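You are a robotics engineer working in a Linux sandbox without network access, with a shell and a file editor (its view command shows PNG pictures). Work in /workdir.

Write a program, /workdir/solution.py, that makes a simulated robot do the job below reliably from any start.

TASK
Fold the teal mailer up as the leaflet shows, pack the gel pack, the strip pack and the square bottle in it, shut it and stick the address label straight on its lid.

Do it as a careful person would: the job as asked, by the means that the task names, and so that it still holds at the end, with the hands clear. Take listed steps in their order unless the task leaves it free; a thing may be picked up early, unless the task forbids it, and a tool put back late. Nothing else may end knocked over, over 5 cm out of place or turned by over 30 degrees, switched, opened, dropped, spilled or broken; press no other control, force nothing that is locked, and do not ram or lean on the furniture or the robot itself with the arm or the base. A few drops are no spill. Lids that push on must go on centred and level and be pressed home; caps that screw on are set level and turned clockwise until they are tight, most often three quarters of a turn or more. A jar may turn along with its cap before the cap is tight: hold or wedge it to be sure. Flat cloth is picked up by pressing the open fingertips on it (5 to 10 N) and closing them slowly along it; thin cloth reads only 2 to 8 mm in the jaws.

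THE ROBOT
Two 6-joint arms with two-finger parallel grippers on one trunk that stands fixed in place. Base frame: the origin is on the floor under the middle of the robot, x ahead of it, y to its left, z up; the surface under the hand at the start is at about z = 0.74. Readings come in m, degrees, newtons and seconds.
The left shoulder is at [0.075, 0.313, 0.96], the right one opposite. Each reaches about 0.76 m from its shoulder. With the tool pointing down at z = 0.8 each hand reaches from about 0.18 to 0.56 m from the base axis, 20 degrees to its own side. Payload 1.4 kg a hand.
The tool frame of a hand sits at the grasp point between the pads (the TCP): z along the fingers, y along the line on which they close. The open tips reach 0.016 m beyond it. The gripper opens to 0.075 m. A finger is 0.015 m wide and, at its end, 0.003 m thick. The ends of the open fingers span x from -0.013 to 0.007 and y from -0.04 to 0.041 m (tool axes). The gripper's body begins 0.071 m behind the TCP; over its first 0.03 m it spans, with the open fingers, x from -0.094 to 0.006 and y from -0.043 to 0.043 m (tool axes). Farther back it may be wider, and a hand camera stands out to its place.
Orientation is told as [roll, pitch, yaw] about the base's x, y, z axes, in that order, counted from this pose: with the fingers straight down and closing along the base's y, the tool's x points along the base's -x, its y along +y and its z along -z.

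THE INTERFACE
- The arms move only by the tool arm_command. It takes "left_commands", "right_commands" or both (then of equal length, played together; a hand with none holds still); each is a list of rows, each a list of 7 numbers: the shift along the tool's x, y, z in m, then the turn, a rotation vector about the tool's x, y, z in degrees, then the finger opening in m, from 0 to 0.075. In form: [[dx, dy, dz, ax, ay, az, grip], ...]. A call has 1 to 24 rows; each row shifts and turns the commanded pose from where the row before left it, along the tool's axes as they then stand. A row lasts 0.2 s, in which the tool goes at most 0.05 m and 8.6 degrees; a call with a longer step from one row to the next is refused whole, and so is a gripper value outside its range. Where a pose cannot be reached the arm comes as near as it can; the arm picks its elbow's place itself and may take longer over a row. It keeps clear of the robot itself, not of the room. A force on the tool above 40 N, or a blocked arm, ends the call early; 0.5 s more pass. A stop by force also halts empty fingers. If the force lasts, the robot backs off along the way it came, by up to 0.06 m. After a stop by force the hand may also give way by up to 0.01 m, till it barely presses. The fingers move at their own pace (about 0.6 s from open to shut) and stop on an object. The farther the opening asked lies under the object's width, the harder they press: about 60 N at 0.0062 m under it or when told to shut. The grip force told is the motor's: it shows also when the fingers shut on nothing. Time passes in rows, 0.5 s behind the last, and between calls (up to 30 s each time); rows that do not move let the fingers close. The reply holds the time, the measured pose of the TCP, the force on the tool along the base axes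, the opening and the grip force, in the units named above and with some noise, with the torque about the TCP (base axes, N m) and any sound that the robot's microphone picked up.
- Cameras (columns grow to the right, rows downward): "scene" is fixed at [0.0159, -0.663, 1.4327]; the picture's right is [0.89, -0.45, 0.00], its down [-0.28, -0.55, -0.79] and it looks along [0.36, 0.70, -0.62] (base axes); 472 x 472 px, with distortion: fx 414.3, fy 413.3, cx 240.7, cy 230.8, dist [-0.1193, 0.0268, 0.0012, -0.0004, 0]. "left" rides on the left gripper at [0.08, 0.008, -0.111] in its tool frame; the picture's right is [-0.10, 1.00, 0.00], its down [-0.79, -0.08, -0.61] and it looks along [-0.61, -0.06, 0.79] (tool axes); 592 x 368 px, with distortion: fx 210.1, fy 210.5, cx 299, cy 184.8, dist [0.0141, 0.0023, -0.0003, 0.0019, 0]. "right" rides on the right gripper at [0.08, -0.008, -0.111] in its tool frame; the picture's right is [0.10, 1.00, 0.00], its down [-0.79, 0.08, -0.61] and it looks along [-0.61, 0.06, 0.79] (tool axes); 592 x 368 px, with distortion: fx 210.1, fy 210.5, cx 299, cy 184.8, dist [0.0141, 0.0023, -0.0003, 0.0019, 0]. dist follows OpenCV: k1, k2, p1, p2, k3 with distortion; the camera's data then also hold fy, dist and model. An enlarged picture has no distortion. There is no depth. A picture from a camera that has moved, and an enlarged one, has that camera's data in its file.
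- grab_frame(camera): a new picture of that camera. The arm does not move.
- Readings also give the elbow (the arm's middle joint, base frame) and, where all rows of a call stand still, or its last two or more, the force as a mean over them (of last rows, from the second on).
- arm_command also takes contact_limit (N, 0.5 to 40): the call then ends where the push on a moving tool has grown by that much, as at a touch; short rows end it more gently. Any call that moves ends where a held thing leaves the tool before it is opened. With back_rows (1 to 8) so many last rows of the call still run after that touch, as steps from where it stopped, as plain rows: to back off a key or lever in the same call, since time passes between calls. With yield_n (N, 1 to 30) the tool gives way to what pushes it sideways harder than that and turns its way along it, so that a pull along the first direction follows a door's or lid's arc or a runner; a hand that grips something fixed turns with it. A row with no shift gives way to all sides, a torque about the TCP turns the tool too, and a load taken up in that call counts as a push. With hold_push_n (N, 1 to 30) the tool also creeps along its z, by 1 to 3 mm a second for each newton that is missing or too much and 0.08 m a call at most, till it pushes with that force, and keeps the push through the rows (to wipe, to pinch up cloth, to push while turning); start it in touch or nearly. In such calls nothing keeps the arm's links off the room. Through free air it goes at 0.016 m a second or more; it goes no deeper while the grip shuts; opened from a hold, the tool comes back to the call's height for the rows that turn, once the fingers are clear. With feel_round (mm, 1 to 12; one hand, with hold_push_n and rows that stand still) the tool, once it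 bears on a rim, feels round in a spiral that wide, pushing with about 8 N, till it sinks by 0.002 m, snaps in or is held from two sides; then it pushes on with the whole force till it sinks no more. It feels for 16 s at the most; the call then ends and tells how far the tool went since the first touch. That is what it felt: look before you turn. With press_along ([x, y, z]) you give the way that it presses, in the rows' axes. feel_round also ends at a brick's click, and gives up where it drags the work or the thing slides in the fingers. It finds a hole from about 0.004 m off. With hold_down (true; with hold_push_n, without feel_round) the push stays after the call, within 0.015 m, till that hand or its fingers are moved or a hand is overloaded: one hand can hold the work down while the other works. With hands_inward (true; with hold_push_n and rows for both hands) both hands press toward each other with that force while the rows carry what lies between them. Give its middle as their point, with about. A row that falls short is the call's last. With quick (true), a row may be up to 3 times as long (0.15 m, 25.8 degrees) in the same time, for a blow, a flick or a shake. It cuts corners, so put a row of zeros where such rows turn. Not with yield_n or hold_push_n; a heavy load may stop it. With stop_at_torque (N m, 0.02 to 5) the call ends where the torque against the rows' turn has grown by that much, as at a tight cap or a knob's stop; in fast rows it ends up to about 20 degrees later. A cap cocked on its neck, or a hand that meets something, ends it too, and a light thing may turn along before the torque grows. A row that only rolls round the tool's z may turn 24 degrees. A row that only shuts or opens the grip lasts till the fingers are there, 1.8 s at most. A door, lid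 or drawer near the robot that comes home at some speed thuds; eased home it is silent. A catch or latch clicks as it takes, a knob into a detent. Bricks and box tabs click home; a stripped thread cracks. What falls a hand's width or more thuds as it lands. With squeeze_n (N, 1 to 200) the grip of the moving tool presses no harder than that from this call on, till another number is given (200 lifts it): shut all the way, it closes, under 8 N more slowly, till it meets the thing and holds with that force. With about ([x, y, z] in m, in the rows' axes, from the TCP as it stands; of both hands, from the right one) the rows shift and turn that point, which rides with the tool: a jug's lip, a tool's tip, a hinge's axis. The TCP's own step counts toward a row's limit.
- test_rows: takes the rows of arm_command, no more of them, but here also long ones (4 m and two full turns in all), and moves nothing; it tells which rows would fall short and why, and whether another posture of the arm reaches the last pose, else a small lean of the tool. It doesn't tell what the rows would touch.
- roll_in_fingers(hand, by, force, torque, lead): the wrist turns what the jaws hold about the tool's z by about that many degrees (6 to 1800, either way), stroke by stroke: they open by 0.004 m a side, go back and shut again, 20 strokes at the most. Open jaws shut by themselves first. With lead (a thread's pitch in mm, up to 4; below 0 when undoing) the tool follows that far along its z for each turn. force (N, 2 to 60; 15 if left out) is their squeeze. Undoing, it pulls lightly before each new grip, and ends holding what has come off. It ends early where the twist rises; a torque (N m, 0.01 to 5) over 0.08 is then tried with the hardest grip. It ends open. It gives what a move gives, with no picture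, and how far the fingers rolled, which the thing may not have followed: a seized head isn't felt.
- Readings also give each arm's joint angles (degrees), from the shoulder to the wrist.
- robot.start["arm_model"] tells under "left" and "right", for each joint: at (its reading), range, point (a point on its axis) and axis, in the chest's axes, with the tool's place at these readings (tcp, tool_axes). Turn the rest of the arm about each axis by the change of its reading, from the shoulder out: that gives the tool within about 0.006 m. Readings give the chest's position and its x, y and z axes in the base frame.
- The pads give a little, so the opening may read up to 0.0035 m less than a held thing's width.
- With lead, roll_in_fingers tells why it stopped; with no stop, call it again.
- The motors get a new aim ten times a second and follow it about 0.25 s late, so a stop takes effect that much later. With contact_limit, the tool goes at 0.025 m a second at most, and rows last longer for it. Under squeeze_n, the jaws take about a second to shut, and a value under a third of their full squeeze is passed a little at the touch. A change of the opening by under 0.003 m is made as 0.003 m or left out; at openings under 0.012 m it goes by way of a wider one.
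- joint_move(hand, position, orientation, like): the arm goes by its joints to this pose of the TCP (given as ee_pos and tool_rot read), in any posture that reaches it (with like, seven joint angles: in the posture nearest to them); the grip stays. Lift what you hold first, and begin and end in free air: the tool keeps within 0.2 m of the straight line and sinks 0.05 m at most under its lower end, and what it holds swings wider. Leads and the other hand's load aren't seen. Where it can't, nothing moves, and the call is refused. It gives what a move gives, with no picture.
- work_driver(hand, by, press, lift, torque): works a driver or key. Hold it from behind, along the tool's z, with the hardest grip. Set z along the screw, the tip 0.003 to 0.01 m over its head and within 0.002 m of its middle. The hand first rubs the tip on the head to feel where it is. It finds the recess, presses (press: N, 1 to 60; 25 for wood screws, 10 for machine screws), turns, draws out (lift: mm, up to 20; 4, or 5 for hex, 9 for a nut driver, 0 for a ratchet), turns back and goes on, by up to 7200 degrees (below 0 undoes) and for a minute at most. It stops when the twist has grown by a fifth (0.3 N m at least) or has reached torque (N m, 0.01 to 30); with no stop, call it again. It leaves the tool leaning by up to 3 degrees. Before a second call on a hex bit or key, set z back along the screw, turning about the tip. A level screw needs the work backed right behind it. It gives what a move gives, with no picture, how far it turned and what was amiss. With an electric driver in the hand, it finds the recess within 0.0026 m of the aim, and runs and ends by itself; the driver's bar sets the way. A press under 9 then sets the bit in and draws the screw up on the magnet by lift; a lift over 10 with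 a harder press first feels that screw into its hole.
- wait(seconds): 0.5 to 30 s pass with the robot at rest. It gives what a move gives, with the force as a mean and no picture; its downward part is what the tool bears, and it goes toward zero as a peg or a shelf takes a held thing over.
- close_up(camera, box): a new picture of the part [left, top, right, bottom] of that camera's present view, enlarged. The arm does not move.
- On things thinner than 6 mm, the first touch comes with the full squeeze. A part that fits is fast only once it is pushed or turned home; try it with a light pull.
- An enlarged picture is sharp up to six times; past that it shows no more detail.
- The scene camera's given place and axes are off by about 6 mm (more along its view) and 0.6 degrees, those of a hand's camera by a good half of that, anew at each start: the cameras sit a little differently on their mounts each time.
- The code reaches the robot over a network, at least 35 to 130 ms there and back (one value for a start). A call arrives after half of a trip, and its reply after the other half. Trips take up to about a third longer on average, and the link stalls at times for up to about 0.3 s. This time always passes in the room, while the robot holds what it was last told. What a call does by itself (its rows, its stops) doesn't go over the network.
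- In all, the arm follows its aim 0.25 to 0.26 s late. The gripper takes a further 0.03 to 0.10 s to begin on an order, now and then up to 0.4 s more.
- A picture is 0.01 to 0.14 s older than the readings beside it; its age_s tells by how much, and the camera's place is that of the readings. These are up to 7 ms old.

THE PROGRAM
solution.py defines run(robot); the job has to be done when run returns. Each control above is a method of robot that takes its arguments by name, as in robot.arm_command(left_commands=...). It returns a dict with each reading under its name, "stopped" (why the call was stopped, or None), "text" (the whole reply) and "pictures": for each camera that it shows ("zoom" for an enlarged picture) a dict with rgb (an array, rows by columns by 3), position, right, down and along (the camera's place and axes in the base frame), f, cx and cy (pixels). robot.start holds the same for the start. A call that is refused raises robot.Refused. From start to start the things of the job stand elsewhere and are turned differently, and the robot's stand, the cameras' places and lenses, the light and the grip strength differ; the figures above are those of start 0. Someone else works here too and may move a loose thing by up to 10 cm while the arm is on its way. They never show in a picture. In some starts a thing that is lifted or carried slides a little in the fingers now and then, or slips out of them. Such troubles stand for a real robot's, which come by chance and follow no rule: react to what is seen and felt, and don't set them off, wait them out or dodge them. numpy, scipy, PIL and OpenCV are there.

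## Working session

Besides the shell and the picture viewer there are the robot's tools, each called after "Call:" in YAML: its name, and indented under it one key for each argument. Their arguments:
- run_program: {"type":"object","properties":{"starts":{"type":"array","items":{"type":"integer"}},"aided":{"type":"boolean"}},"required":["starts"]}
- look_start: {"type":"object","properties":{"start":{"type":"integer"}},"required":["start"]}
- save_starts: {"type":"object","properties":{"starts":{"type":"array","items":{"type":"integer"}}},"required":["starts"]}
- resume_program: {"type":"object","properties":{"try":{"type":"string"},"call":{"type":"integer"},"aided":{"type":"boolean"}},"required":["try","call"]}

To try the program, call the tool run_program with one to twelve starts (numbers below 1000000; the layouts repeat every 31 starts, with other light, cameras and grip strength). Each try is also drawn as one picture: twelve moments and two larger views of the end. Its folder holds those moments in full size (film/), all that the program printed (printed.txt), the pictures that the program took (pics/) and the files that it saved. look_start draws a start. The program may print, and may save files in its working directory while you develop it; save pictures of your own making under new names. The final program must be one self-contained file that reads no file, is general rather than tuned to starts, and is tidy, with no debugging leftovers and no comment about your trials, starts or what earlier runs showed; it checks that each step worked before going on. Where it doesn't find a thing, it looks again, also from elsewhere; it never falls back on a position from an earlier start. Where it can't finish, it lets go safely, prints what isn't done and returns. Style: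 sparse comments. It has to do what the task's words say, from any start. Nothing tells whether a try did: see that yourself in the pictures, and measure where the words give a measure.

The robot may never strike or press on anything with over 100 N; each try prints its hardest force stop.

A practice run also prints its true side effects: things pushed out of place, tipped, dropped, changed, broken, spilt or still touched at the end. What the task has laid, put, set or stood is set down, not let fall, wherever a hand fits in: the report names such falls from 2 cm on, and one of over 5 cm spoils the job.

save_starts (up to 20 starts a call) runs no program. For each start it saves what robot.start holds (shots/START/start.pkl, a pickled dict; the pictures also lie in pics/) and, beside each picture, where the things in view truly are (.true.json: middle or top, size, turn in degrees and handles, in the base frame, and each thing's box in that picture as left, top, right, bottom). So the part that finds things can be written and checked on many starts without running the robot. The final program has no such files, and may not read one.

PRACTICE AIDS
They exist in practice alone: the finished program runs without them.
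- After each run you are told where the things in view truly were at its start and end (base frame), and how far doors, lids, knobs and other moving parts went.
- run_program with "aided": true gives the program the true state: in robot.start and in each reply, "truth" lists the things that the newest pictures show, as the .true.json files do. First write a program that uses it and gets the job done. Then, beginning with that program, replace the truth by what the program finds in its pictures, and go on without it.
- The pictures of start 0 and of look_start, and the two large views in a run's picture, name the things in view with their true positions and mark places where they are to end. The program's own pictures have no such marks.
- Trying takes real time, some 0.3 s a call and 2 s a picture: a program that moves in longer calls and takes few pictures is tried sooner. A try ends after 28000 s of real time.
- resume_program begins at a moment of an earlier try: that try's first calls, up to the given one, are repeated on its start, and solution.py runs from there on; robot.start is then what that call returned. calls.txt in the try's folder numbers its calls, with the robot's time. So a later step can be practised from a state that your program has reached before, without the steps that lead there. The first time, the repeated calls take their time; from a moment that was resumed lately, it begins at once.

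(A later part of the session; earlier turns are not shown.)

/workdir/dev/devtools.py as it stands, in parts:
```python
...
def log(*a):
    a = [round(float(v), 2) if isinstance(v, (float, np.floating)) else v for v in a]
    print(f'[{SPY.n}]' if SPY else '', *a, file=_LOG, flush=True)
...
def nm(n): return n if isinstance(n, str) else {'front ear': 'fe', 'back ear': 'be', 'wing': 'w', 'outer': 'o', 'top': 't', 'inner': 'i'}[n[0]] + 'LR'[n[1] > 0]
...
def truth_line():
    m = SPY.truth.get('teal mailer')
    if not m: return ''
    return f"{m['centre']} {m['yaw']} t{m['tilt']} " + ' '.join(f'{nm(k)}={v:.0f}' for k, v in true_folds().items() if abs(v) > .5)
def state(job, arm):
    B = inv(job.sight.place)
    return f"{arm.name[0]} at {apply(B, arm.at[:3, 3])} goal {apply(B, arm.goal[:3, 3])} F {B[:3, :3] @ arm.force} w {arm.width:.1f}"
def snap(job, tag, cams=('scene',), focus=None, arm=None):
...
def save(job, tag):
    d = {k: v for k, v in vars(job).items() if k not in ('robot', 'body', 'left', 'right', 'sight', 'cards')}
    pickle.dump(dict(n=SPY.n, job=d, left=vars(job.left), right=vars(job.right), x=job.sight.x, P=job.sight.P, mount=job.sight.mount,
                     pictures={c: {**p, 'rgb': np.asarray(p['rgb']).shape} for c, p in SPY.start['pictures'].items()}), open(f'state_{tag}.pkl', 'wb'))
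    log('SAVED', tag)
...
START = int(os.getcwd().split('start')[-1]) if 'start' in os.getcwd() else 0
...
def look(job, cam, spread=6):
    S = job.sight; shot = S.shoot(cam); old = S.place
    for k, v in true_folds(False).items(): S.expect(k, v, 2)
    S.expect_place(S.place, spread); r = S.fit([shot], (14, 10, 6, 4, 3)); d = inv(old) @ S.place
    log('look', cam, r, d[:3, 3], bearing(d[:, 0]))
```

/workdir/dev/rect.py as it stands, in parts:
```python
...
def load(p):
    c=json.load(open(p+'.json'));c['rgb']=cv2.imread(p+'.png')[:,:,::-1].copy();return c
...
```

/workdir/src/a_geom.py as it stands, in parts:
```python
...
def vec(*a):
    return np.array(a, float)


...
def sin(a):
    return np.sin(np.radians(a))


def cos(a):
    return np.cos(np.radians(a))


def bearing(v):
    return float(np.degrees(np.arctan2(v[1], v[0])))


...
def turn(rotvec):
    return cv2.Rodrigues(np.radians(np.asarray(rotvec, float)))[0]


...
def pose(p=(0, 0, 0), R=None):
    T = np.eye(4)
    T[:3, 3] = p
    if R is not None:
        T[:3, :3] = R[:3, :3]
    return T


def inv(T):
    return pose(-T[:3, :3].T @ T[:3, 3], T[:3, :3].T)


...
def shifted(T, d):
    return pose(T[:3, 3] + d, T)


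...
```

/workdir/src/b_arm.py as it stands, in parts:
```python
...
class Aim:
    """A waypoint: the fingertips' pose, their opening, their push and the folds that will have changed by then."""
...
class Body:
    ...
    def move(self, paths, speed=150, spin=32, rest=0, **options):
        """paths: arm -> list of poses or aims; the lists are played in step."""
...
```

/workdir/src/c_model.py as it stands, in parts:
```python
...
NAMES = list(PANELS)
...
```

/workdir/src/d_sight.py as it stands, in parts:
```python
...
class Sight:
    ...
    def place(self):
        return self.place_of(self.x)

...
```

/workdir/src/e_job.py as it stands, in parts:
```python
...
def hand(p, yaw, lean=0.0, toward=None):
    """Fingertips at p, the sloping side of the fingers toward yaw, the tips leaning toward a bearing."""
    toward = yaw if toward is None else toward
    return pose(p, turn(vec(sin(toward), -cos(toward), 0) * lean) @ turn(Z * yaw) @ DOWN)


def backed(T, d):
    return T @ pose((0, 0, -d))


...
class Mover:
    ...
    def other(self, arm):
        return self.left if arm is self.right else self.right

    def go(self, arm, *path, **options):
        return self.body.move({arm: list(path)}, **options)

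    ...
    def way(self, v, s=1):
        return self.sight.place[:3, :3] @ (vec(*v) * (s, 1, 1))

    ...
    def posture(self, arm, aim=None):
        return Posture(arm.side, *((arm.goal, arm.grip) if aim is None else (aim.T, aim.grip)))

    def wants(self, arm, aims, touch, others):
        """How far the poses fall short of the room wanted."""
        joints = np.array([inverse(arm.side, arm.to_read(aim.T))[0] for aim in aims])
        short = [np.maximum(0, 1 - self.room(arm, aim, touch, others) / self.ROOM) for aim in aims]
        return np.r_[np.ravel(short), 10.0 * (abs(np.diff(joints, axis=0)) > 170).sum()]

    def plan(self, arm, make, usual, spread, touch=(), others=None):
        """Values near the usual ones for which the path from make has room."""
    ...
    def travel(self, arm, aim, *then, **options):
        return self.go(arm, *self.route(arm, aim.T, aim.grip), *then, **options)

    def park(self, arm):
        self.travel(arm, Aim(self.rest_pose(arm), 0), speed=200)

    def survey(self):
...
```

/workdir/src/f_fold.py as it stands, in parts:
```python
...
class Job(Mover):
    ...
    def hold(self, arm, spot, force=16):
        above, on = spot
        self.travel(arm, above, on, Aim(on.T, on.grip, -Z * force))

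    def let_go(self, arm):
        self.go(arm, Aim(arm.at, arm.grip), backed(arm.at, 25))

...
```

```bash
cd /workdir; cat src/e_job.py src/f_fold.py
```

```text
# ---------------------------------------------------------------- planning moves

def hand(p, yaw, lean=0.0, toward=None):
    """Fingertips at p, the sloping side of the fingers toward yaw, the tips leaning toward a bearing."""
    toward = yaw if toward is None else toward
    return pose(p, turn(vec(sin(toward), -cos(toward), 0) * lean) @ turn(Z * yaw) @ DOWN)


def backed(T, d):
    return T @ pose((0, 0, -d))


def joint_line(arm, A, B):
    a, b = inverse(arm.side, A)[0], inverse(arm.side, B)[0]
    n = int(max(np.linalg.norm(A[:3, 3] - B[:3, 3]) / 28, abs(a - b).max() / 12)) + 1
    line = [(forward(arm.side, a + t * (b - a)), t) for t in np.arange(1, n) / n]
    return [pose(blend(A, B, t)[:3, 3], T) for T, t in line] + [B]


class Mover:
    # The room wanted: to joint limits, the table, the trunk, things from casing and fingers, and the other arm.
    ROOM = vec(6, 12, 20, 12, 5, 20)

    def __init__(self, robot):
        self.robot = robot
        self.body = Body(robot)
        self.left, self.right = self.body.left, self.body.right
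        self.sight = Sight(robot, self.body)
        self.things, self.cards = {}, {}

    def other(self, arm):
        return self.left if arm is self.right else self.right

    def go(self, arm, *path, **options):
        return self.body.move({arm: list(path)}, **options)

    def rest_pose(self, arm):
        return hand((300, 290 * arm.side, 940), -45 * arm.side, 25)

    def at(self, s, p, yaw, lean=0.0, toward=None):
        """A hand's pose in the mailer's frame, mirrored where s is -1."""
        toward = yaw if toward is None else toward
        return self.sight.place @ hand(vec(*p) * (s, 1, 1), 90 + s * (yaw - 90), lean, 90 + s * (toward - 90))

    def way(self, v, s=1):
        return self.sight.place[:3, :3] @ (vec(*v) * (s, 1, 1))

    def obstacles(self, changes, touch):
        """Points that all of the hand must miss, and points that only the fingers may touch."""
        folds = {**self.sight.folds, **changes}
        place = folds.pop('place', self.sight.place)
        key = tuple(folds.values())
        if key not in self.cards:
            if len(self.cards) > 300:
                self.cards.clear()
            self.cards[key] = {name: apply(T, POINTS[name]) for name, T in frames(folds).items()}
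        card = [np.vstack([NOTHING] + [p for name, p in self.cards[key].items() if (name in touch) == soft])
                for soft in (False, True)]
        groups = [np.vstack([apply(place, p)] + [q for name, q in self.things.items() if (name in touch) == soft])
                  for p, soft in zip(card, (False, True))]
        return [p[p[:, 2] > TABLE + 8] for p in groups]

    def room(self, arm, aim, touch=(), others=()):
        me, (firm, soft) = Posture(arm.side, aim.T, aim.grip), self.obstacles(aim.folds, touch)
        casing, finger = hand_gaps(aim.T, aim.grip, firm)
        return vec(arm.room(aim.T), me.table_gap(), me.trunk_gap(), min(casing, hand_gaps(aim.T, aim.grip, soft)[0]),
                   finger, min([50] + [me.gap(other) for other in others]))

    def posture(self, arm, aim=None):
        return Posture(arm.side, *((arm.goal, arm.grip) if aim is None else (aim.T, aim.grip)))

    def wants(self, arm, aims, touch, others):
        """How far the poses fall short of the room wanted."""
        joints = np.array([inverse(arm.side, arm.to_read(aim.T))[0] for aim in aims])
        short = [np.maximum(0, 1 - self.room(arm, aim, touch, others) / self.ROOM) for aim in aims]
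        return np.r_[np.ravel(short), 10.0 * (abs(np.diff(joints, axis=0)) > 170).sum()]

    def plan(self, arm, make, usual, spread, touch=(), others=None):
        """Values near the usual ones for which the path from make has room."""
        others = [self.posture(self.other(arm))] if others is None else others
        best = search(lambda values: self.wants(arm, make(*values), touch, others), usual, spread)
        least = np.min([self.room(arm, aim, touch, others) for aim in make(*best)], axis=0)
        log('plan', make.__name__, best.round(), least.round())
        if (least < (0, -2, -5, -4, -4, 0)).any():
            raise Failure(f'no room for the {arm.name} hand')
        return best

    def route(self, arm, T, grip):
        """A clear way from where the hand is to T."""
        A, others, best = arm.goal, [self.posture(self.other(arm))], (np.inf, None)
        for rise, out in [(0, 0)] + [(r, o) for o in (0, 70, 150) for r in (30, 70, 120, 180, 240)]:
            tops = [pose((*E[:2, 3], max(E[2, 3], min(A[2, 3], T[2, 3]) + rise)), E) for E in (A, T)]
            tops = [shifted(E, (-out / 3, out * arm.side, 0)) for E in tops] if rise else []
            stops = [A, *tops, T]
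            aims = [Aim(E, grip) for P, Q in zip(stops, stops[1:]) for E in joint_line(arm, P, Q)]
            cost = (rise + out) / 500 + 3 * np.square(self.wants(arm, aims, (), others)[:-7]).sum()
            if cost < best[0]:
                best = cost, aims
            if best[0] < 0.3 + rise / 500:
                break
        if best[0] > 2:
            log('route', arm.name, best[0], np.min([self.room(arm, a, (), others) for a in best[1]], axis=0).round())
        return best[1]

    def travel(self, arm, aim, *then, **options):
        return self.go(arm, *self.route(arm, aim.T, aim.grip), *then, **options)

    def park(self, arm):
        self.travel(arm, Aim(self.rest_pose(arm), 0), speed=200)

    def survey(self):
        arms = self.left, self.right
        self.body.move({arm: [Aim(self.rest_pose(arm), 0)] for arm in arms}, speed=200)
        shots = [self.sight.shoot(camera) for camera in ('scene', 'left', 'right')]
        log('blank', self.sight.find_blank(shots))
        for shot in shots:
            log('fit', self.sight.fit([shot], (24, 18, 12, 8, 5, 3, 3)))
        for arm in arms:
            self.calibrate(arm)

    def calibrate(self, arm):
        centre, s, tips = apply(self.sight.place, (0, 40, 0)), arm.side, False
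        ahead = bearing(centre - (60, 300 * s, 0))
        for back, height, yaw, lean, toward in ((60, 110, 0, 25, 0), (30, 70, -60, 25, -40), (10, 60, 0, 15, 0),
                                                (50, 70, 70, 25, 50)):
            p = centre + (-back * cos(ahead), -back * sin(ahead), height)
            T = hand(p, ahead + s * yaw, lean, ahead + s * toward)
            while arm.room(T) < 5:
                T = shifted(T, (-10 * cos(ahead), -10 * sin(ahead), 0))
            self.go(arm, Aim(T, 0 if tips else 75), rest=1)
            tips = tips or self.sight.see_fingertips(arm)
            log('calib', tips, self.sight.fit([self.sight.shoot(arm.name)], (14, 10, 6, 4, 3)))
        self.go(arm, Aim(self.rest_pose(arm), 0))


# ---------------------------------------------------------------- folding

def family(name):
    """A panel and all that hangs on it."""
    return [name] + [n for child in CREASES if PANELS[child][0] == name for n in family(child)]


class Job(Mover):
    def arm_at(self, s):
        return self.right if s > 0 else self.left

    def hold_spot(self, arm, spot, work=(), slack=(25, 12), lean=35, wide=0, yielding={}):
        """Where the hand can press the floor down, clear of the other hand's work."""
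        s, worker = -arm.side, self.other(arm)

        def holding(x, y, yaw, lean, toward):
            T = self.at(s, (x * s, y, 3), yaw, lean, yaw if wide else toward)
            return [Aim(backed(T, 25), wide, folds=yielding)] + [Aim(T, wide, folds={**aim.folds, **yielding})
                                                                 for aim in work[::2]]

        others = [self.posture(worker, aim) for aim in work]
        usual = (*spot, 160 if wide else 110, lean, 175)
        return holding(*self.plan(arm, holding, usual, (*slack, 70, 25, 60), others=others))[:2]

    def hold(self, arm, spot, force=16):
        above, on = spot
        self.travel(arm, above, on, Aim(on.T, on.grip, -Z * force))

    def let_go(self, arm):
        self.go(arm, Aim(arm.at, arm.grip), backed(arm.at, 25))

    def scoop_path(self, name, radius, y, s):
        """The fingertip pushes on the free edge of a flat panel and lifts it by friction."""
        hinge = abs(PANELS[name][1][0])

        def scooping(lean, toward, yaw):
            def tip(x, z, *push):
                T = self.at(s, (x, y, z), yaw, lean, toward)
                return Aim(T, 0, self.way(push or (0, 0, 0), s))
            end = hinge + radius
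            return [tip(end + 13, 40), tip(end + 12, 14), tip(end + 9, 0, 0, 0, -1.5), tip(end + 3, 0, -2, 0, -1)] + [
                tip(hinge + 3 + radius * cos(a), radius * sin(a), -7 * cos(a), 0, -7 * sin(a) - 0.3)
                for a in (0, 8, 16, 24, 32, 40)]

        return scooping(*self.plan(self.arm_at(s), scooping, (8, 45, 90), (25, 50, 15)))

    def scoop(self, arm, path, s):
        self.travel(arm, path[0], path[1])
        self.sight.expect_place(self.sight.place, 2)
        self.go(arm, *path[2:5], speed=40)
        for aim in path[5:]:
            self.go(arm, aim, speed=30)
        self.go(arm, shifted(arm.at, self.way((4, 0, 4), s)), path[0])

    def crank_path(self, wall, s, flip=1):
        """The fingers take a raised ear and, turning it like a handle, fold the wall right over."""
        ear, t = (wall + ' ear', s), 1 if wall == 'back' else -1
        start, rest = self.sight.place, self.sight.folds[wall]
        knots = (rest, 50, 95, 155)

        def cranking(twist, bend, bend_half, bend_end, pitch_half, pitch_end, yaw_half, yaw_end, dx, dy):
            z, y = turn(Z * twist * s * t) @ (-s * X), s * flip * Z
            held = pose(vec(s * 111, t * 84, HALF), np.c_[np.cross(y, z), y, z])

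            def grip(angle):
                def along(*values):
                    return np.interp(angle, knots, values)
                folds = {wall: angle, ear: along(bend, bend_half, 3, bend_end)}
                place = about(apply(start, (100 * s, 0, 0)), Z * along(0, yaw_half / 2, yaw_half, yaw_end)) @ start
                place = shifted(place, along(0, 0.5, 1, 1) * vec(dx, dy, 0))
                place = place @ about(-54 * t * Y, X * t * along(0, pitch_half / 4, pitch_half, pitch_end))
                return Aim(place @ frames(folds)[ear] @ held, 0, folds={**folds, 'place': place})

            G = grip(rest).T
            up, ahead = G[:3, 1] * np.sign(G[2, 1]), unit(G[:3, 2] * (1, 1, 0))

            def sliding(back, width, lift=0):
                drop = TABLE + 1 + lift - (G[:3, 3] - 3 * up)[2]
                return Aim(shifted(G, up * width / 2 - ahead * back + Z * drop), width, -Z * (not lift))

            return [sliding(48, 36, 25), sliding(46, 36), sliding(20, 34), sliding(4, 24), Aim(G, 12)] + [
                grip(angle) for angle in (rest, 30, 50, 72, 95, 115, 135, 155)]

        usual, spread = (25, 46, 38, -8, 20, 14, 0, 10 * s, 0, 0), (15, 12, 20, 12, 18, 14, 30, 30, 60, 60)
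        return cranking(*self.plan(self.arm_at(s), cranking, usual, spread, family(wall), others=[]))

    def bend(self, arm, aims, normals, limit=16, midway=(None, None), **options):
        """Follows the path, adding the push that the fold turns out to need."""
        force = 0
        for k, (aim, normal) in enumerate(zip(aims, normals)):
            self.go(arm, Aim(aim.T, aim.grip, normal * force), **options)
            force = np.clip(1.15 * arm.force @ normal, 0, limit)
            log('  bend', *aim.folds.values(), truth_line(), state(self, arm))
            if k == midway[0]:
                midway[1]()

    def fold_normal(self, name, folds):
        return (self.sight.place @ frames({**self.sight.folds, **folds})[name])[:3, 2]

    def sweep_path(self, wall, s):
        """The fingertip gets under a raised wall and takes it right over."""
        t, radius = (1, 72) if wall == 'back' else (-1, 45)
        angles = (20, 35, 50, 65, 80, 95, 110, 125, 140, 155, 170, 180)

        def sweeping(x, *turns):
            def tip(x, y, z, k, **folds):
                first, last = np.reshape(turns, (2, 3))
                return Aim(self.at(s, (x, y, z), *(first + (last - first) * k)), 0, folds=folds)

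            def under(a):
                y, z = t * (54 + radius * cos(a) + 7 * sin(a)), HALF + radius * sin(a) - 7 * cos(a)
                out = np.interp(a, (30, 80), (32, 0)) if t > 0 else 0
                return tip(x + out, y + out / 3, z, np.clip((a - 20) / 90, 0, 1), **{wall: min(a, 170)})

            if t > 0:
                entry = [tip(160, 135, 30, 0), tip(150, 135, 8, 0), tip(x + 36, 135, 10, 0)]
            else:
                entry = [tip(x, -128, 30, 0), tip(x, -124, 1, 0), tip(x, -100, 1, 0)]
            return entry + [under(a) for a in angles]

        if t > 0:
            usual, spread = (68, 90, 55, 180, 95, 52, 190), (6, 40, 12, 25, 40, 15, 25)
        else:
            usual, spread = (35, 165, 38, 115, 165, 30, 160), (20, 40, 12, 30, 50, 20, 50)
        return sweeping(*self.plan(self.arm_at(s), sweeping, usual, spread, family(wall), others=[]))
```

```bash
cd /workdir; cat dev/devtools.py dev/build.py dev/lib.py dev/logs.sh dev/show.sh; cat exp/e20.py
```

```text
import pickle, time, traceback
np.set_printoptions(precision=1, suppress=True, linewidth=200)
_LOG = open('log.txt', 'w')
class Spy:
    def __init__(self, robot):
        self.r = robot; self.start = robot.start; self.Refused = robot.Refused; self.n = 0; self.truth = {}; self.last = robot.start
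        self.take(robot.start)
    def take(self, r):
        self.fresh = {t['name']: t for t in r.get('truth', [])}
        self.truth.update(self.fresh)
    def __getattr__(self, name):
        def call(**k):
            self.n += 1
            r = getattr(self.r, name)(**k)
            self.take(r)
            if 'clock' in r: self.last = r
            odd = [l for l in r['text'].split('\n') if not l.startswith(('left_', 'right_', 'chest', 'clock', 'right joints', 'left joints')) and 'times; it has' not in l and 'stops so far' not in l and l.strip()]
            if (odd or r['stopped']) and name not in ('grab_frame',): log('   !', name, r['stopped'], odd)
            return r
        return call
SPY = None
def log(*a):
    a = [round(float(v), 2) if isinstance(v, (float, np.floating)) else v for v in a]
    print(f'[{SPY.n}]' if SPY else '', *a, file=_LOG, flush=True)
SHORT = {'teal mailer ' + k: v for k, v in {'front wall': 'front', 'back wall': 'back', 'lid': 'lid', 'tuck flap': 'flap'}.items()}
for _s, _n in ((1, 'right'), (-1, 'left')):
    for _k, _v in {'front ear': 'front ear', 'back ear': 'back ear', 'lid wing': 'wing', 'outer wall': 'outer', 'wall top': 'top', 'inner wall': 'inner'}.items():
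        SHORT[f'teal mailer {_n} {_k}'] = (_v, _s)
def nm(n): return n if isinstance(n, str) else {'front ear': 'fe', 'back ear': 'be', 'wing': 'w', 'outer': 'o', 'top': 't', 'inner': 'i'}[n[0]] + 'LR'[n[1] > 0]
def true_folds(fresh=True): return {SHORT[k]: t['now'] for k, t in (SPY.fresh if fresh else SPY.truth).items() if k in SHORT}
def truth_line():
    m = SPY.truth.get('teal mailer')
    if not m: return ''
    return f"{m['centre']} {m['yaw']} t{m['tilt']} " + ' '.join(f'{nm(k)}={v:.0f}' for k, v in true_folds().items() if abs(v) > .5)
def state(job, arm):
    B = inv(job.sight.place)
    return f"{arm.name[0]} at {apply(B, arm.at[:3, 3])} goal {apply(B, arm.goal[:3, 3])} F {B[:3, :3] @ arm.force} w {arm.width:.1f}"
def snap(job, tag, cams=('scene',), focus=None, arm=None):
    got = {}
    for cam in cams:
        if cam == 'scene':
            c, r = focus or ((0, 40, 40), 170)
            shot = job.sight.zoom('scene', apply(job.sight.place, vec(*c) + r * np.vstack([np.eye(3), -np.eye(3)]) * (1, 1, .6)), 0)
        else: shot = job.sight.shoot(cam)
        got.update(SPY.fresh)
        im = np.ascontiguousarray(shot.rgb[..., ::-1]).astype('u1')
        if cam != 'scene': im = np.ascontiguousarray(im[::-1, ::-1])
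        cv2.imwrite(f's{SPY.n:03d}_{tag}.jpg', im)
    SPY.fresh = got
    log(tag, truth_line(), '|', state(job, arm) if arm else '')
def save(job, tag):
    d = {k: v for k, v in vars(job).items() if k not in ('robot', 'body', 'left', 'right', 'sight', 'cards')}
    pickle.dump(dict(n=SPY.n, job=d, left=vars(job.left), right=vars(job.right), x=job.sight.x, P=job.sight.P, mount=job.sight.mount,
                     pictures={c: {**p, 'rgb': np.asarray(p['rgb']).shape} for c, p in SPY.start['pictures'].items()}), open(f'state_{tag}.pkl', 'wb'))
    log('SAVED', tag)
def restore(blob):
    import base64
    d = pickle.loads(base64.b64decode(blob))
    r = SPY.wait(seconds=0.5)
    SPY.start = {**r, 'pictures': {c: {**p, 'rgb': np.zeros(p['rgb'], 'u1')} for c, p in d['pictures'].items()}}
    job = Job(SPY)
    vars(job).update(d['job']); vars(job.left).update(d['left']); vars(job.right).update(d['right'])
    job.sight.mount = d['mount']; job.sight.keep(d['x'], d['P']); job.body.note(r)
    return job
def run(robot):
    global SPY
    SPY = Spy(robot); t0 = time.time()
    try:
        experiment(restore(BLOB) if BLOB else Job(SPY))
    except Exception:
        log(traceback.format_exc()); print('EXC')
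    log('real', time.time() - t0, 'cpu', time.process_time())
import os
START = int(os.getcwd().split('start')[-1]) if 'start' in os.getcwd() else 0
def ang(*names): f = true_folds(); return ','.join(f'{f[n]:.0f}' if n in f else '?' for n in names)
def tf(name): return true_folds(False).get(name, 0)
def sync(job, place=True, cam='scene'):
    """take the folds (and the place if it has moved) from the truth"""
    for k, v in true_folds(False).items(): job.sight.expect(k, v, 3)
    m = SPY.truth['teal mailer']; T = flat(m['centre'][0] * 1000, m['centre'][1] * 1000, m['yaw'])
    d = inv(job.sight.place) @ T
    if np.linalg.norm(d[:2, 3]) > 4 or abs(bearing(d[:, 0])) > 1.6: job.sight.expect_place(T, 3); log('moved', d[:2, 3], bearing(d[:, 0]))
def wrench(job, arm):
    q = inverse(arm.side, arm.read)[0]; given = inverse(arm.side, arm.sent)[0] - q
    tau = (given - FRICTION * arm.slack) * STIFFNESS
    W = np.array([rotvec(forward(arm.side, q + d) @ inv(forward(arm.side, q))) for d in np.eye(6) / 100]) * 100
    s = np.linalg.lstsq(np.c_[levers(arm.side, q), W * 100] / (STIFFNESS * FRICTION)[:, None], tau / (STIFFNESS * FRICTION), rcond=0.02)[0]
    B = job.sight.place[:3, :3].T
    return f"F{B @ s[:3]} M{(B @ s[3:] * 10).round()}cNm ft{(B @ SPY.last[arm.name + '_ft_torque'] * 100).round()} dR{B @ rotvec(arm.goal @ inv(arm.at))} dp{B @ (arm.goal - arm.at)[:3, 3]} w{arm.width:.1f}"
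def look(job, cam, spread=6):
    S = job.sight; shot = S.shoot(cam); old = S.place
    for k, v in true_folds(False).items(): S.expect(k, v, 2)
    S.expect_place(S.place, spread); r = S.fit([shot], (14, 10, 6, 4, 3)); d = inv(old) @ S.place
    log('look', cam, r, d[:3, 3], bearing(d[:, 0]))
import sys,glob,base64,pickle
src=''.join(open(f).read() for f in sorted(glob.glob('src/*.py')))
blob=None
if len(sys.argv)>2:
    raw=open(sys.argv[2],'rb').read();blob=base64.b64encode(raw);print('resume at call',pickle.loads(raw)['n'])
open('solution.py','w').write(src+open('dev/devtools.py').read()+f'\nBLOB={blob!r}\n'+open(sys.argv[1]).read())
compile(open('solution.py').read(),'s','exec')
import glob,pickle,sys
exec(''.join(open(f).read() for f in sorted(glob.glob('/workdir/src/*.py'))))
np.set_printoptions(precision=1,suppress=True,linewidth=200)
def offline(path):
    d=pickle.load(open(path,'rb'));st=pickle.load(open('/workdir/shots/0/start.pkl','rb'))
    job=Job(type('R',(),dict(start=st)))
    vars(job).update(d['job']); vars(job.left).update(d['left']); vars(job.right).update(d['right'])
    job.sight.mount=d['mount'];job.sight.keep(d['x'],d['P']);return job
def log(*a): print(*[round(float(v),2) if isinstance(v,(float,np.floating)) else v for v in a])
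def blank(x=450,y=0,yaw=-90,folds={}):
    job=Job(type('R',(),dict(start=pickle.load(open('/workdir/shots/0/start.pkl','rb')))))
    job.sight.expect_place(flat(x,y,yaw),1)
    for k,v in folds.items(): job.sight.expect(k,v,1)
    for a in (job.left,job.right): a.restart(job.rest_pose(a));a.read=a.wanted;a.grip=0
    return job
#!/bin/bash
# usage: logs.sh [grep -v pattern]; logs of the newest run
cd /workdir; n=$(ls runs | sort | tail -1 | cut -d_ -f1); date +%T
for d in runs/${n}_*; do echo "== $d"; grep -Ev "${1:-\] (calib|fit|blank) }" $d/log.txt | cut -c1-${W:-220}; done
#!/bin/bash
# usage: show.sh [start] [cols] [scale] [glob]
cd /workdir; d=$(ls -d runs/*_start${1:-*} | sort | tail -1); echo $d; date +%T; cut -c1-${W:-260} $d/log.txt
ls $d/${4:-s*}.jpg >/dev/null 2>&1 && python3 dev/mont.py pics/m.png ${2:-5} ${3:-0.65} $d/${4:-s*}.jpg
def scoop(job,y,kind):
    R=job.right
    def tip(x,z,a,*push):
        T={'A':job.at(1,(x,y,z),90,5,0),'B':job.at(1,(x,y,z),90,3+.6*a,0),'C':job.at(1,(x+3,y,z),180,12-.6*a,180)}[kind]
        return Aim(T,0,job.way(push or (0,0,0)))
    job.travel(R,tip(157,40,0),tip(156,14,0));look(job,'right',2)
    job.go(R,tip(152,0,0,0,0,-1.5),tip(146,0,0,-2,0,-1),tip(146,0,0,-7,0,-.5),speed=40)
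    job.go(R,*[tip(98+48*cos(a),48*sin(a),a,-7*cos(a),0,-7*sin(a)) for a in (14,28,42)],speed=60);a=truth_line()
    job.go(R,shifted(R.at,job.way((5,0,3))),tip(160,40,0));log('scoop',kind,a,'->',truth_line())
def experiment(job):
    S=job.sight;L,R=job.left,job.right
    job.survey()
    kind={19:'B',28:'A',17:'C'}[START];ear=('back ear',1)
    T=job.at(-1,(20,0,3),150,35,180);job.hold(L,(Aim(backed(T,25),0),Aim(T,0)))
    for k in range(3):
        scoop(job,75,kind)
        if tf(ear)>7: break
    else: return
    c=job.crank_path('back',1)
    job.travel(R,c[0]);job.go(R,*c[1:5],speed=60);log('in',truth_line())
    job.go(R,c[5],rest=3);job.let_go(L);job.park(L);log('pinch',truth_line(),wrench(job,R));save(job,'pinch')
    for k,aim in enumerate(c[6:]):
        a=aim.folds['back']
        job.go(R,Aim(aim.T,0,-Z*a/30),speed=80,spin=25);log(a,aim.folds[ear],truth_line(),wrench(job,R))
        if k in (1,3,5): snap(job,f'c{k}')
    job.robot.wait(seconds=20);snap(job,'end',('scene','left'));log(wrench(job,R))
    for aim in c[-2:-5:-1]: job.go(R,aim,speed=80);log(aim.folds['back'],truth_line(),wrench(job,R))
    save(job,'top')
```

View /workdir/start0/pics/000_scene.png

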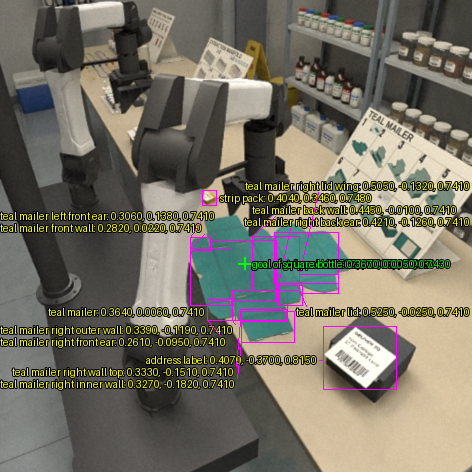

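```bash
cd /workdir; python3 - <<'E'
import json,glob
for s in range(31):
    T={}
    for f in glob.glob(f'shots/{s}/pics/*.true.json'):
        d=json.load(open(f)); d=d if isinstance(d,list) else d.get('things',d)
        for t in d: T[t['name']]=t
    def g(n):
        t=T.get(n)
        if not t: return '-'
        c=t.get('centre') or t.get('top'); return f"{c[0]*1000:.0f},{c[1]*1000:.0f},{t.get('yaw',0):.0f}"
    print(s,'M',g('teal mailer'),'L',g('address label'),'gel',g('gel pack'),'strip',g('strip pack'),'bot',g('square bottle'))
E
python3 dev/top.py 2>/dev/null | head -3; cat dev/top.py | head -12; ls pics | head -50
```

```text
0 M 364,6,-101 L 407,-370,-76 gel 546,207,161 strip 404,346,-76 bot 312,286,113
1 M 447,64,-68 L 402,-277,-102 gel 645,327,159 strip 534,384,103 bot 447,461,-31
2 M 463,5,-92 L 491,-381,-102 gel 575,401,18 strip 446,375,92 bot 378,274,161
3 M 478,-64,23 L 584,-293,-78 gel 409,280,-32 strip 644,337,-155 bot 593,223,-140
4 M 367,-11,-109 L 366,-377,-80 gel 449,292,-144 strip 580,221,51 bot 371,397,-44
5 M 388,-30,-84 L 555,-413,-98 gel 594,108,61 strip 484,290,140 bot 401,182,-91
6 M 430,-59,-93 L 503,-371,-95 gel 517,254,119 strip 413,264,61 bot 606,359,9
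7 M 366,-105,-28 L 476,-406,-72 gel 497,347,65 strip 275,154,10 bot 325,263,125
8 M 306,38,-103 L 378,-392,-59 gel 530,139,-23 strip 548,256,-48 bot 305,366,125
9 M 445,14,-60 L 645,-225,-93 gel 564,258,93 strip 435,327,-3 bot 344,281,99
10 M 458,-55,-116 L 502,-387,-74 gel 365,314,165 strip 617,219,171 bot 438,219,-21
11 M 402,42,-83 L 413,-413,-115 gel 583,184,113 strip 535,328,-71 bot 415,261,93
12 M 480,-122,-117 L 474,-426,-120 gel 746,212,-104 strip 541,177,-111 bot 542,329,-148
13 M 435,66,-91 L 402,-438,-76 gel 612,172,9 strip 574,297,-85 bot 378,334,-178
14 M 434,-61,-91 L 658,-382,-76 gel 461,218,-11 strip 700,185,-162 bot 574,184,133
15 M 474,3,-87 L 517,-391,-56 gel 664,285,114 strip 473,314,-19 bot 421,430,-115
16 M 443,61,-116 L 586,-373,-72 gel 683,265,118 strip 499,352,-129 bot 386,303,155
17 M 384,-64,-111 L 521,-327,-125 gel 361,333,31 strip 286,216,-140 bot 498,177,150
18 M 349,-51,-115 L 461,-397,-115 gel 444,295,134 strip 594,229,-99 bot 316,258,109
19 M 420,-15,-103 L 640,-417,-112 gel 636,212,-163 strip 453,272,-94 bot 378,226,-90
20 M 358,-155,-56 L 499,-391,-114 gel 423,174,-161 strip 388,281,96 bot 313,133,-64
21 M 379,40,-90 L 517,-312,-79 gel 576,207,174 strip 293,217,-175 bot 369,342,-138
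22 M 406,-6,-63 L 552,-405,-105 gel 612,219,176 strip 462,295,81 bot 600,128,-22
23 M 450,81,-142 L 586,-255,-94 gel 385,301,-141 strip 634,337,88 bot 435,442,-30
24 M 427,38,-126 L 370,-389,-109 gel 556,283,134 strip 370,262,-16 bot 329,394,168
25 M 461,-190,-86 L 613,-503,-80 gel 649,195,21 strip 532,152,-115 bot 396,109,-140
26 M 443,-138,-111 L 438,-522,-100 gel 520,215,-84 strip 389,116,103 bot 392,224,127
27 M 490,30,-129 L 571,-319,-81 gel 546,275,-35 strip 564,396,82 bot 410,248,-108
28 M 467,-74,-111 L 462,-451,-75 gel 601,280,-142 strip 696,176,2 bot 422,230,117
29 M 464,-9,-81 L 565,-284,-126 gel 536,409,38 strip 643,301,-40 bot 437,296,99
30 M 457,144,-93 L 480,-300,-75 gel 734,261,111 strip 564,393,165 bot 430,452,-5
exec(open('dev/lib.py').read())
import json
sys.path.insert(0,'dev');from mont import mont
def top(s,cell=4.0,cam='scene'):
    st=pickle.load(open(f'shots/{s}/start.pkl','rb'));b=Body(type('R',(),dict(start=st)))
    sh=Shot(cam,st['pictures'][cam],b)
    gx,gy=np.meshgrid(np.arange(900,100,-cell),np.arange(600,-600,-cell),indexing='ij')
    uv=sh.project(np.dstack([gx,gy,0*gx+TABLE]));im=(sample(sh.rgb,uv)*sh.within(uv)[...,None])[...,::-1].astype('u1').copy()
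    for x in range(200,900,100): cv2.line(im,(0,int((900-x)/cell)),(6,int((900-x)/cell)),(0,0,255),1);cv2.line(im,(147,int((900-x)/cell)),(153,int((900-x)/cell)),(0,0,255),1)
    cv2.putText(im,str(s),(10,14),0,.5,(0,255,255),1);return im
if __name__=='__main__': mont([top(s) for s in range(30)],'pics/m.png',5)
m.png
r.png
```

```bash
cd /workdir; cat > exp/e21.py <<'E'
def edge_pose(job,E,d,lean,twist,flip,w):
    y=d*cos(lean)+Z*sin(lean); z=turn(y*twist)@(d*sin(lean)-Z*cos(lean))
    low=abs(sin(twist))*5
    return job.sight.place@pose(E+Z*low+y*(w/2 if w else -3),np.c_[np.cross(y*flip,z),y*flip,z])
def attempt(job,A,E,d,spot,w,lean,P,names,far):
    B=job.other(A);S=job.sight
    def mk(twist,flip):
        return [Aim(edge_pose(job,E+d*a+Z*z,d,lean,twist,flip,w),w) for a,z in ((-10,30),(-9,0),(0,0),(far,8))]
    opts=[(np.square(job.wants(A,mk(t,f),NAMES,[])).sum()+abs(t)/100,t,f) for t in (0,-10,10,-20,20) for f in (1,-1)]
    _,twist,flip=min(opts);work=mk(twist,flip);log('twist',min(opts))
    others=[job.posture(A,a) for a in work]
    def holding(x,y,yaw,l,toward):
        T=S.place@hand((x,y,3),yaw,l,toward);return [Aim(backed(T,25),0),Aim(T,0)]
    t0=bearing(inv(S.place)[:3,:3]@vec(.5,-B.side,0))
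    job.hold(B,holding(*job.plan(B,holding,(*spot,t0,45,t0),(15,15,100,12,60),others=others)),18)
    H=B.goal
    def tip(a,z,p,dn=0): return Aim(edge_pose(job,E+d*a+Z*z,d,lean,twist,flip,w),w,job.way(d*p-Z*dn))
    job.travel(A,tip(-10,30,0),tip(-10,14,0));look(job,A.name,2)
    job.go(A,tip(-8,0,0,1.5),tip(0,0,2,1),speed=40);log('touch',truth_line(),state(job,A))
    for k,(a,z,p) in enumerate(((0,0,P),(0,5,P),(2,10,P),(10,10,P),(22,10,P),(far,10,P))):
        job.body.move({A:[tip(a,z,p)],B:[Aim(H,0,job.way(-d*p*.4-Z*18))]},speed=50);log(k,truth_line(),state(job,A))
        if k in (2,5): snap(job,f'{nm(names)}{k}')
    job.body.move({A:[Aim(A.at,w),Aim(shifted(A.at,job.way(-d*40+Z*10)),w)],B:[Aim(H,0,-Z*18)]});job.let_go(B);log('end',truth_line())
    job.park(A);job.park(B);look(job,'scene',8)
def experiment(job):
    S=job.sight;L,R=job.left,job.right
    job.survey();save(job,'cal')
    w,lean={0:(60,12),1:(0,0),2:(60,30)}[START//31]
    if START%31==6:
        attempt(job,R,vec(218,0,0),-X,(60,0),w,lean,6,('outer',1),40)
        attempt(job,L,vec(-218,0,0),X,(-60,0),w,lean,9,('outer',-1),40)
    else:
        attempt(job,L,vec(0,267,0),-Y,(0,20),w,lean,8,'flap',40)
        attempt(job,R,vec(30,-111.3,0),Y,(25,-5),w,lean,12,'front',35)
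E
python3 dev/build.py exp/e21.py
```

```text
(no output)
```

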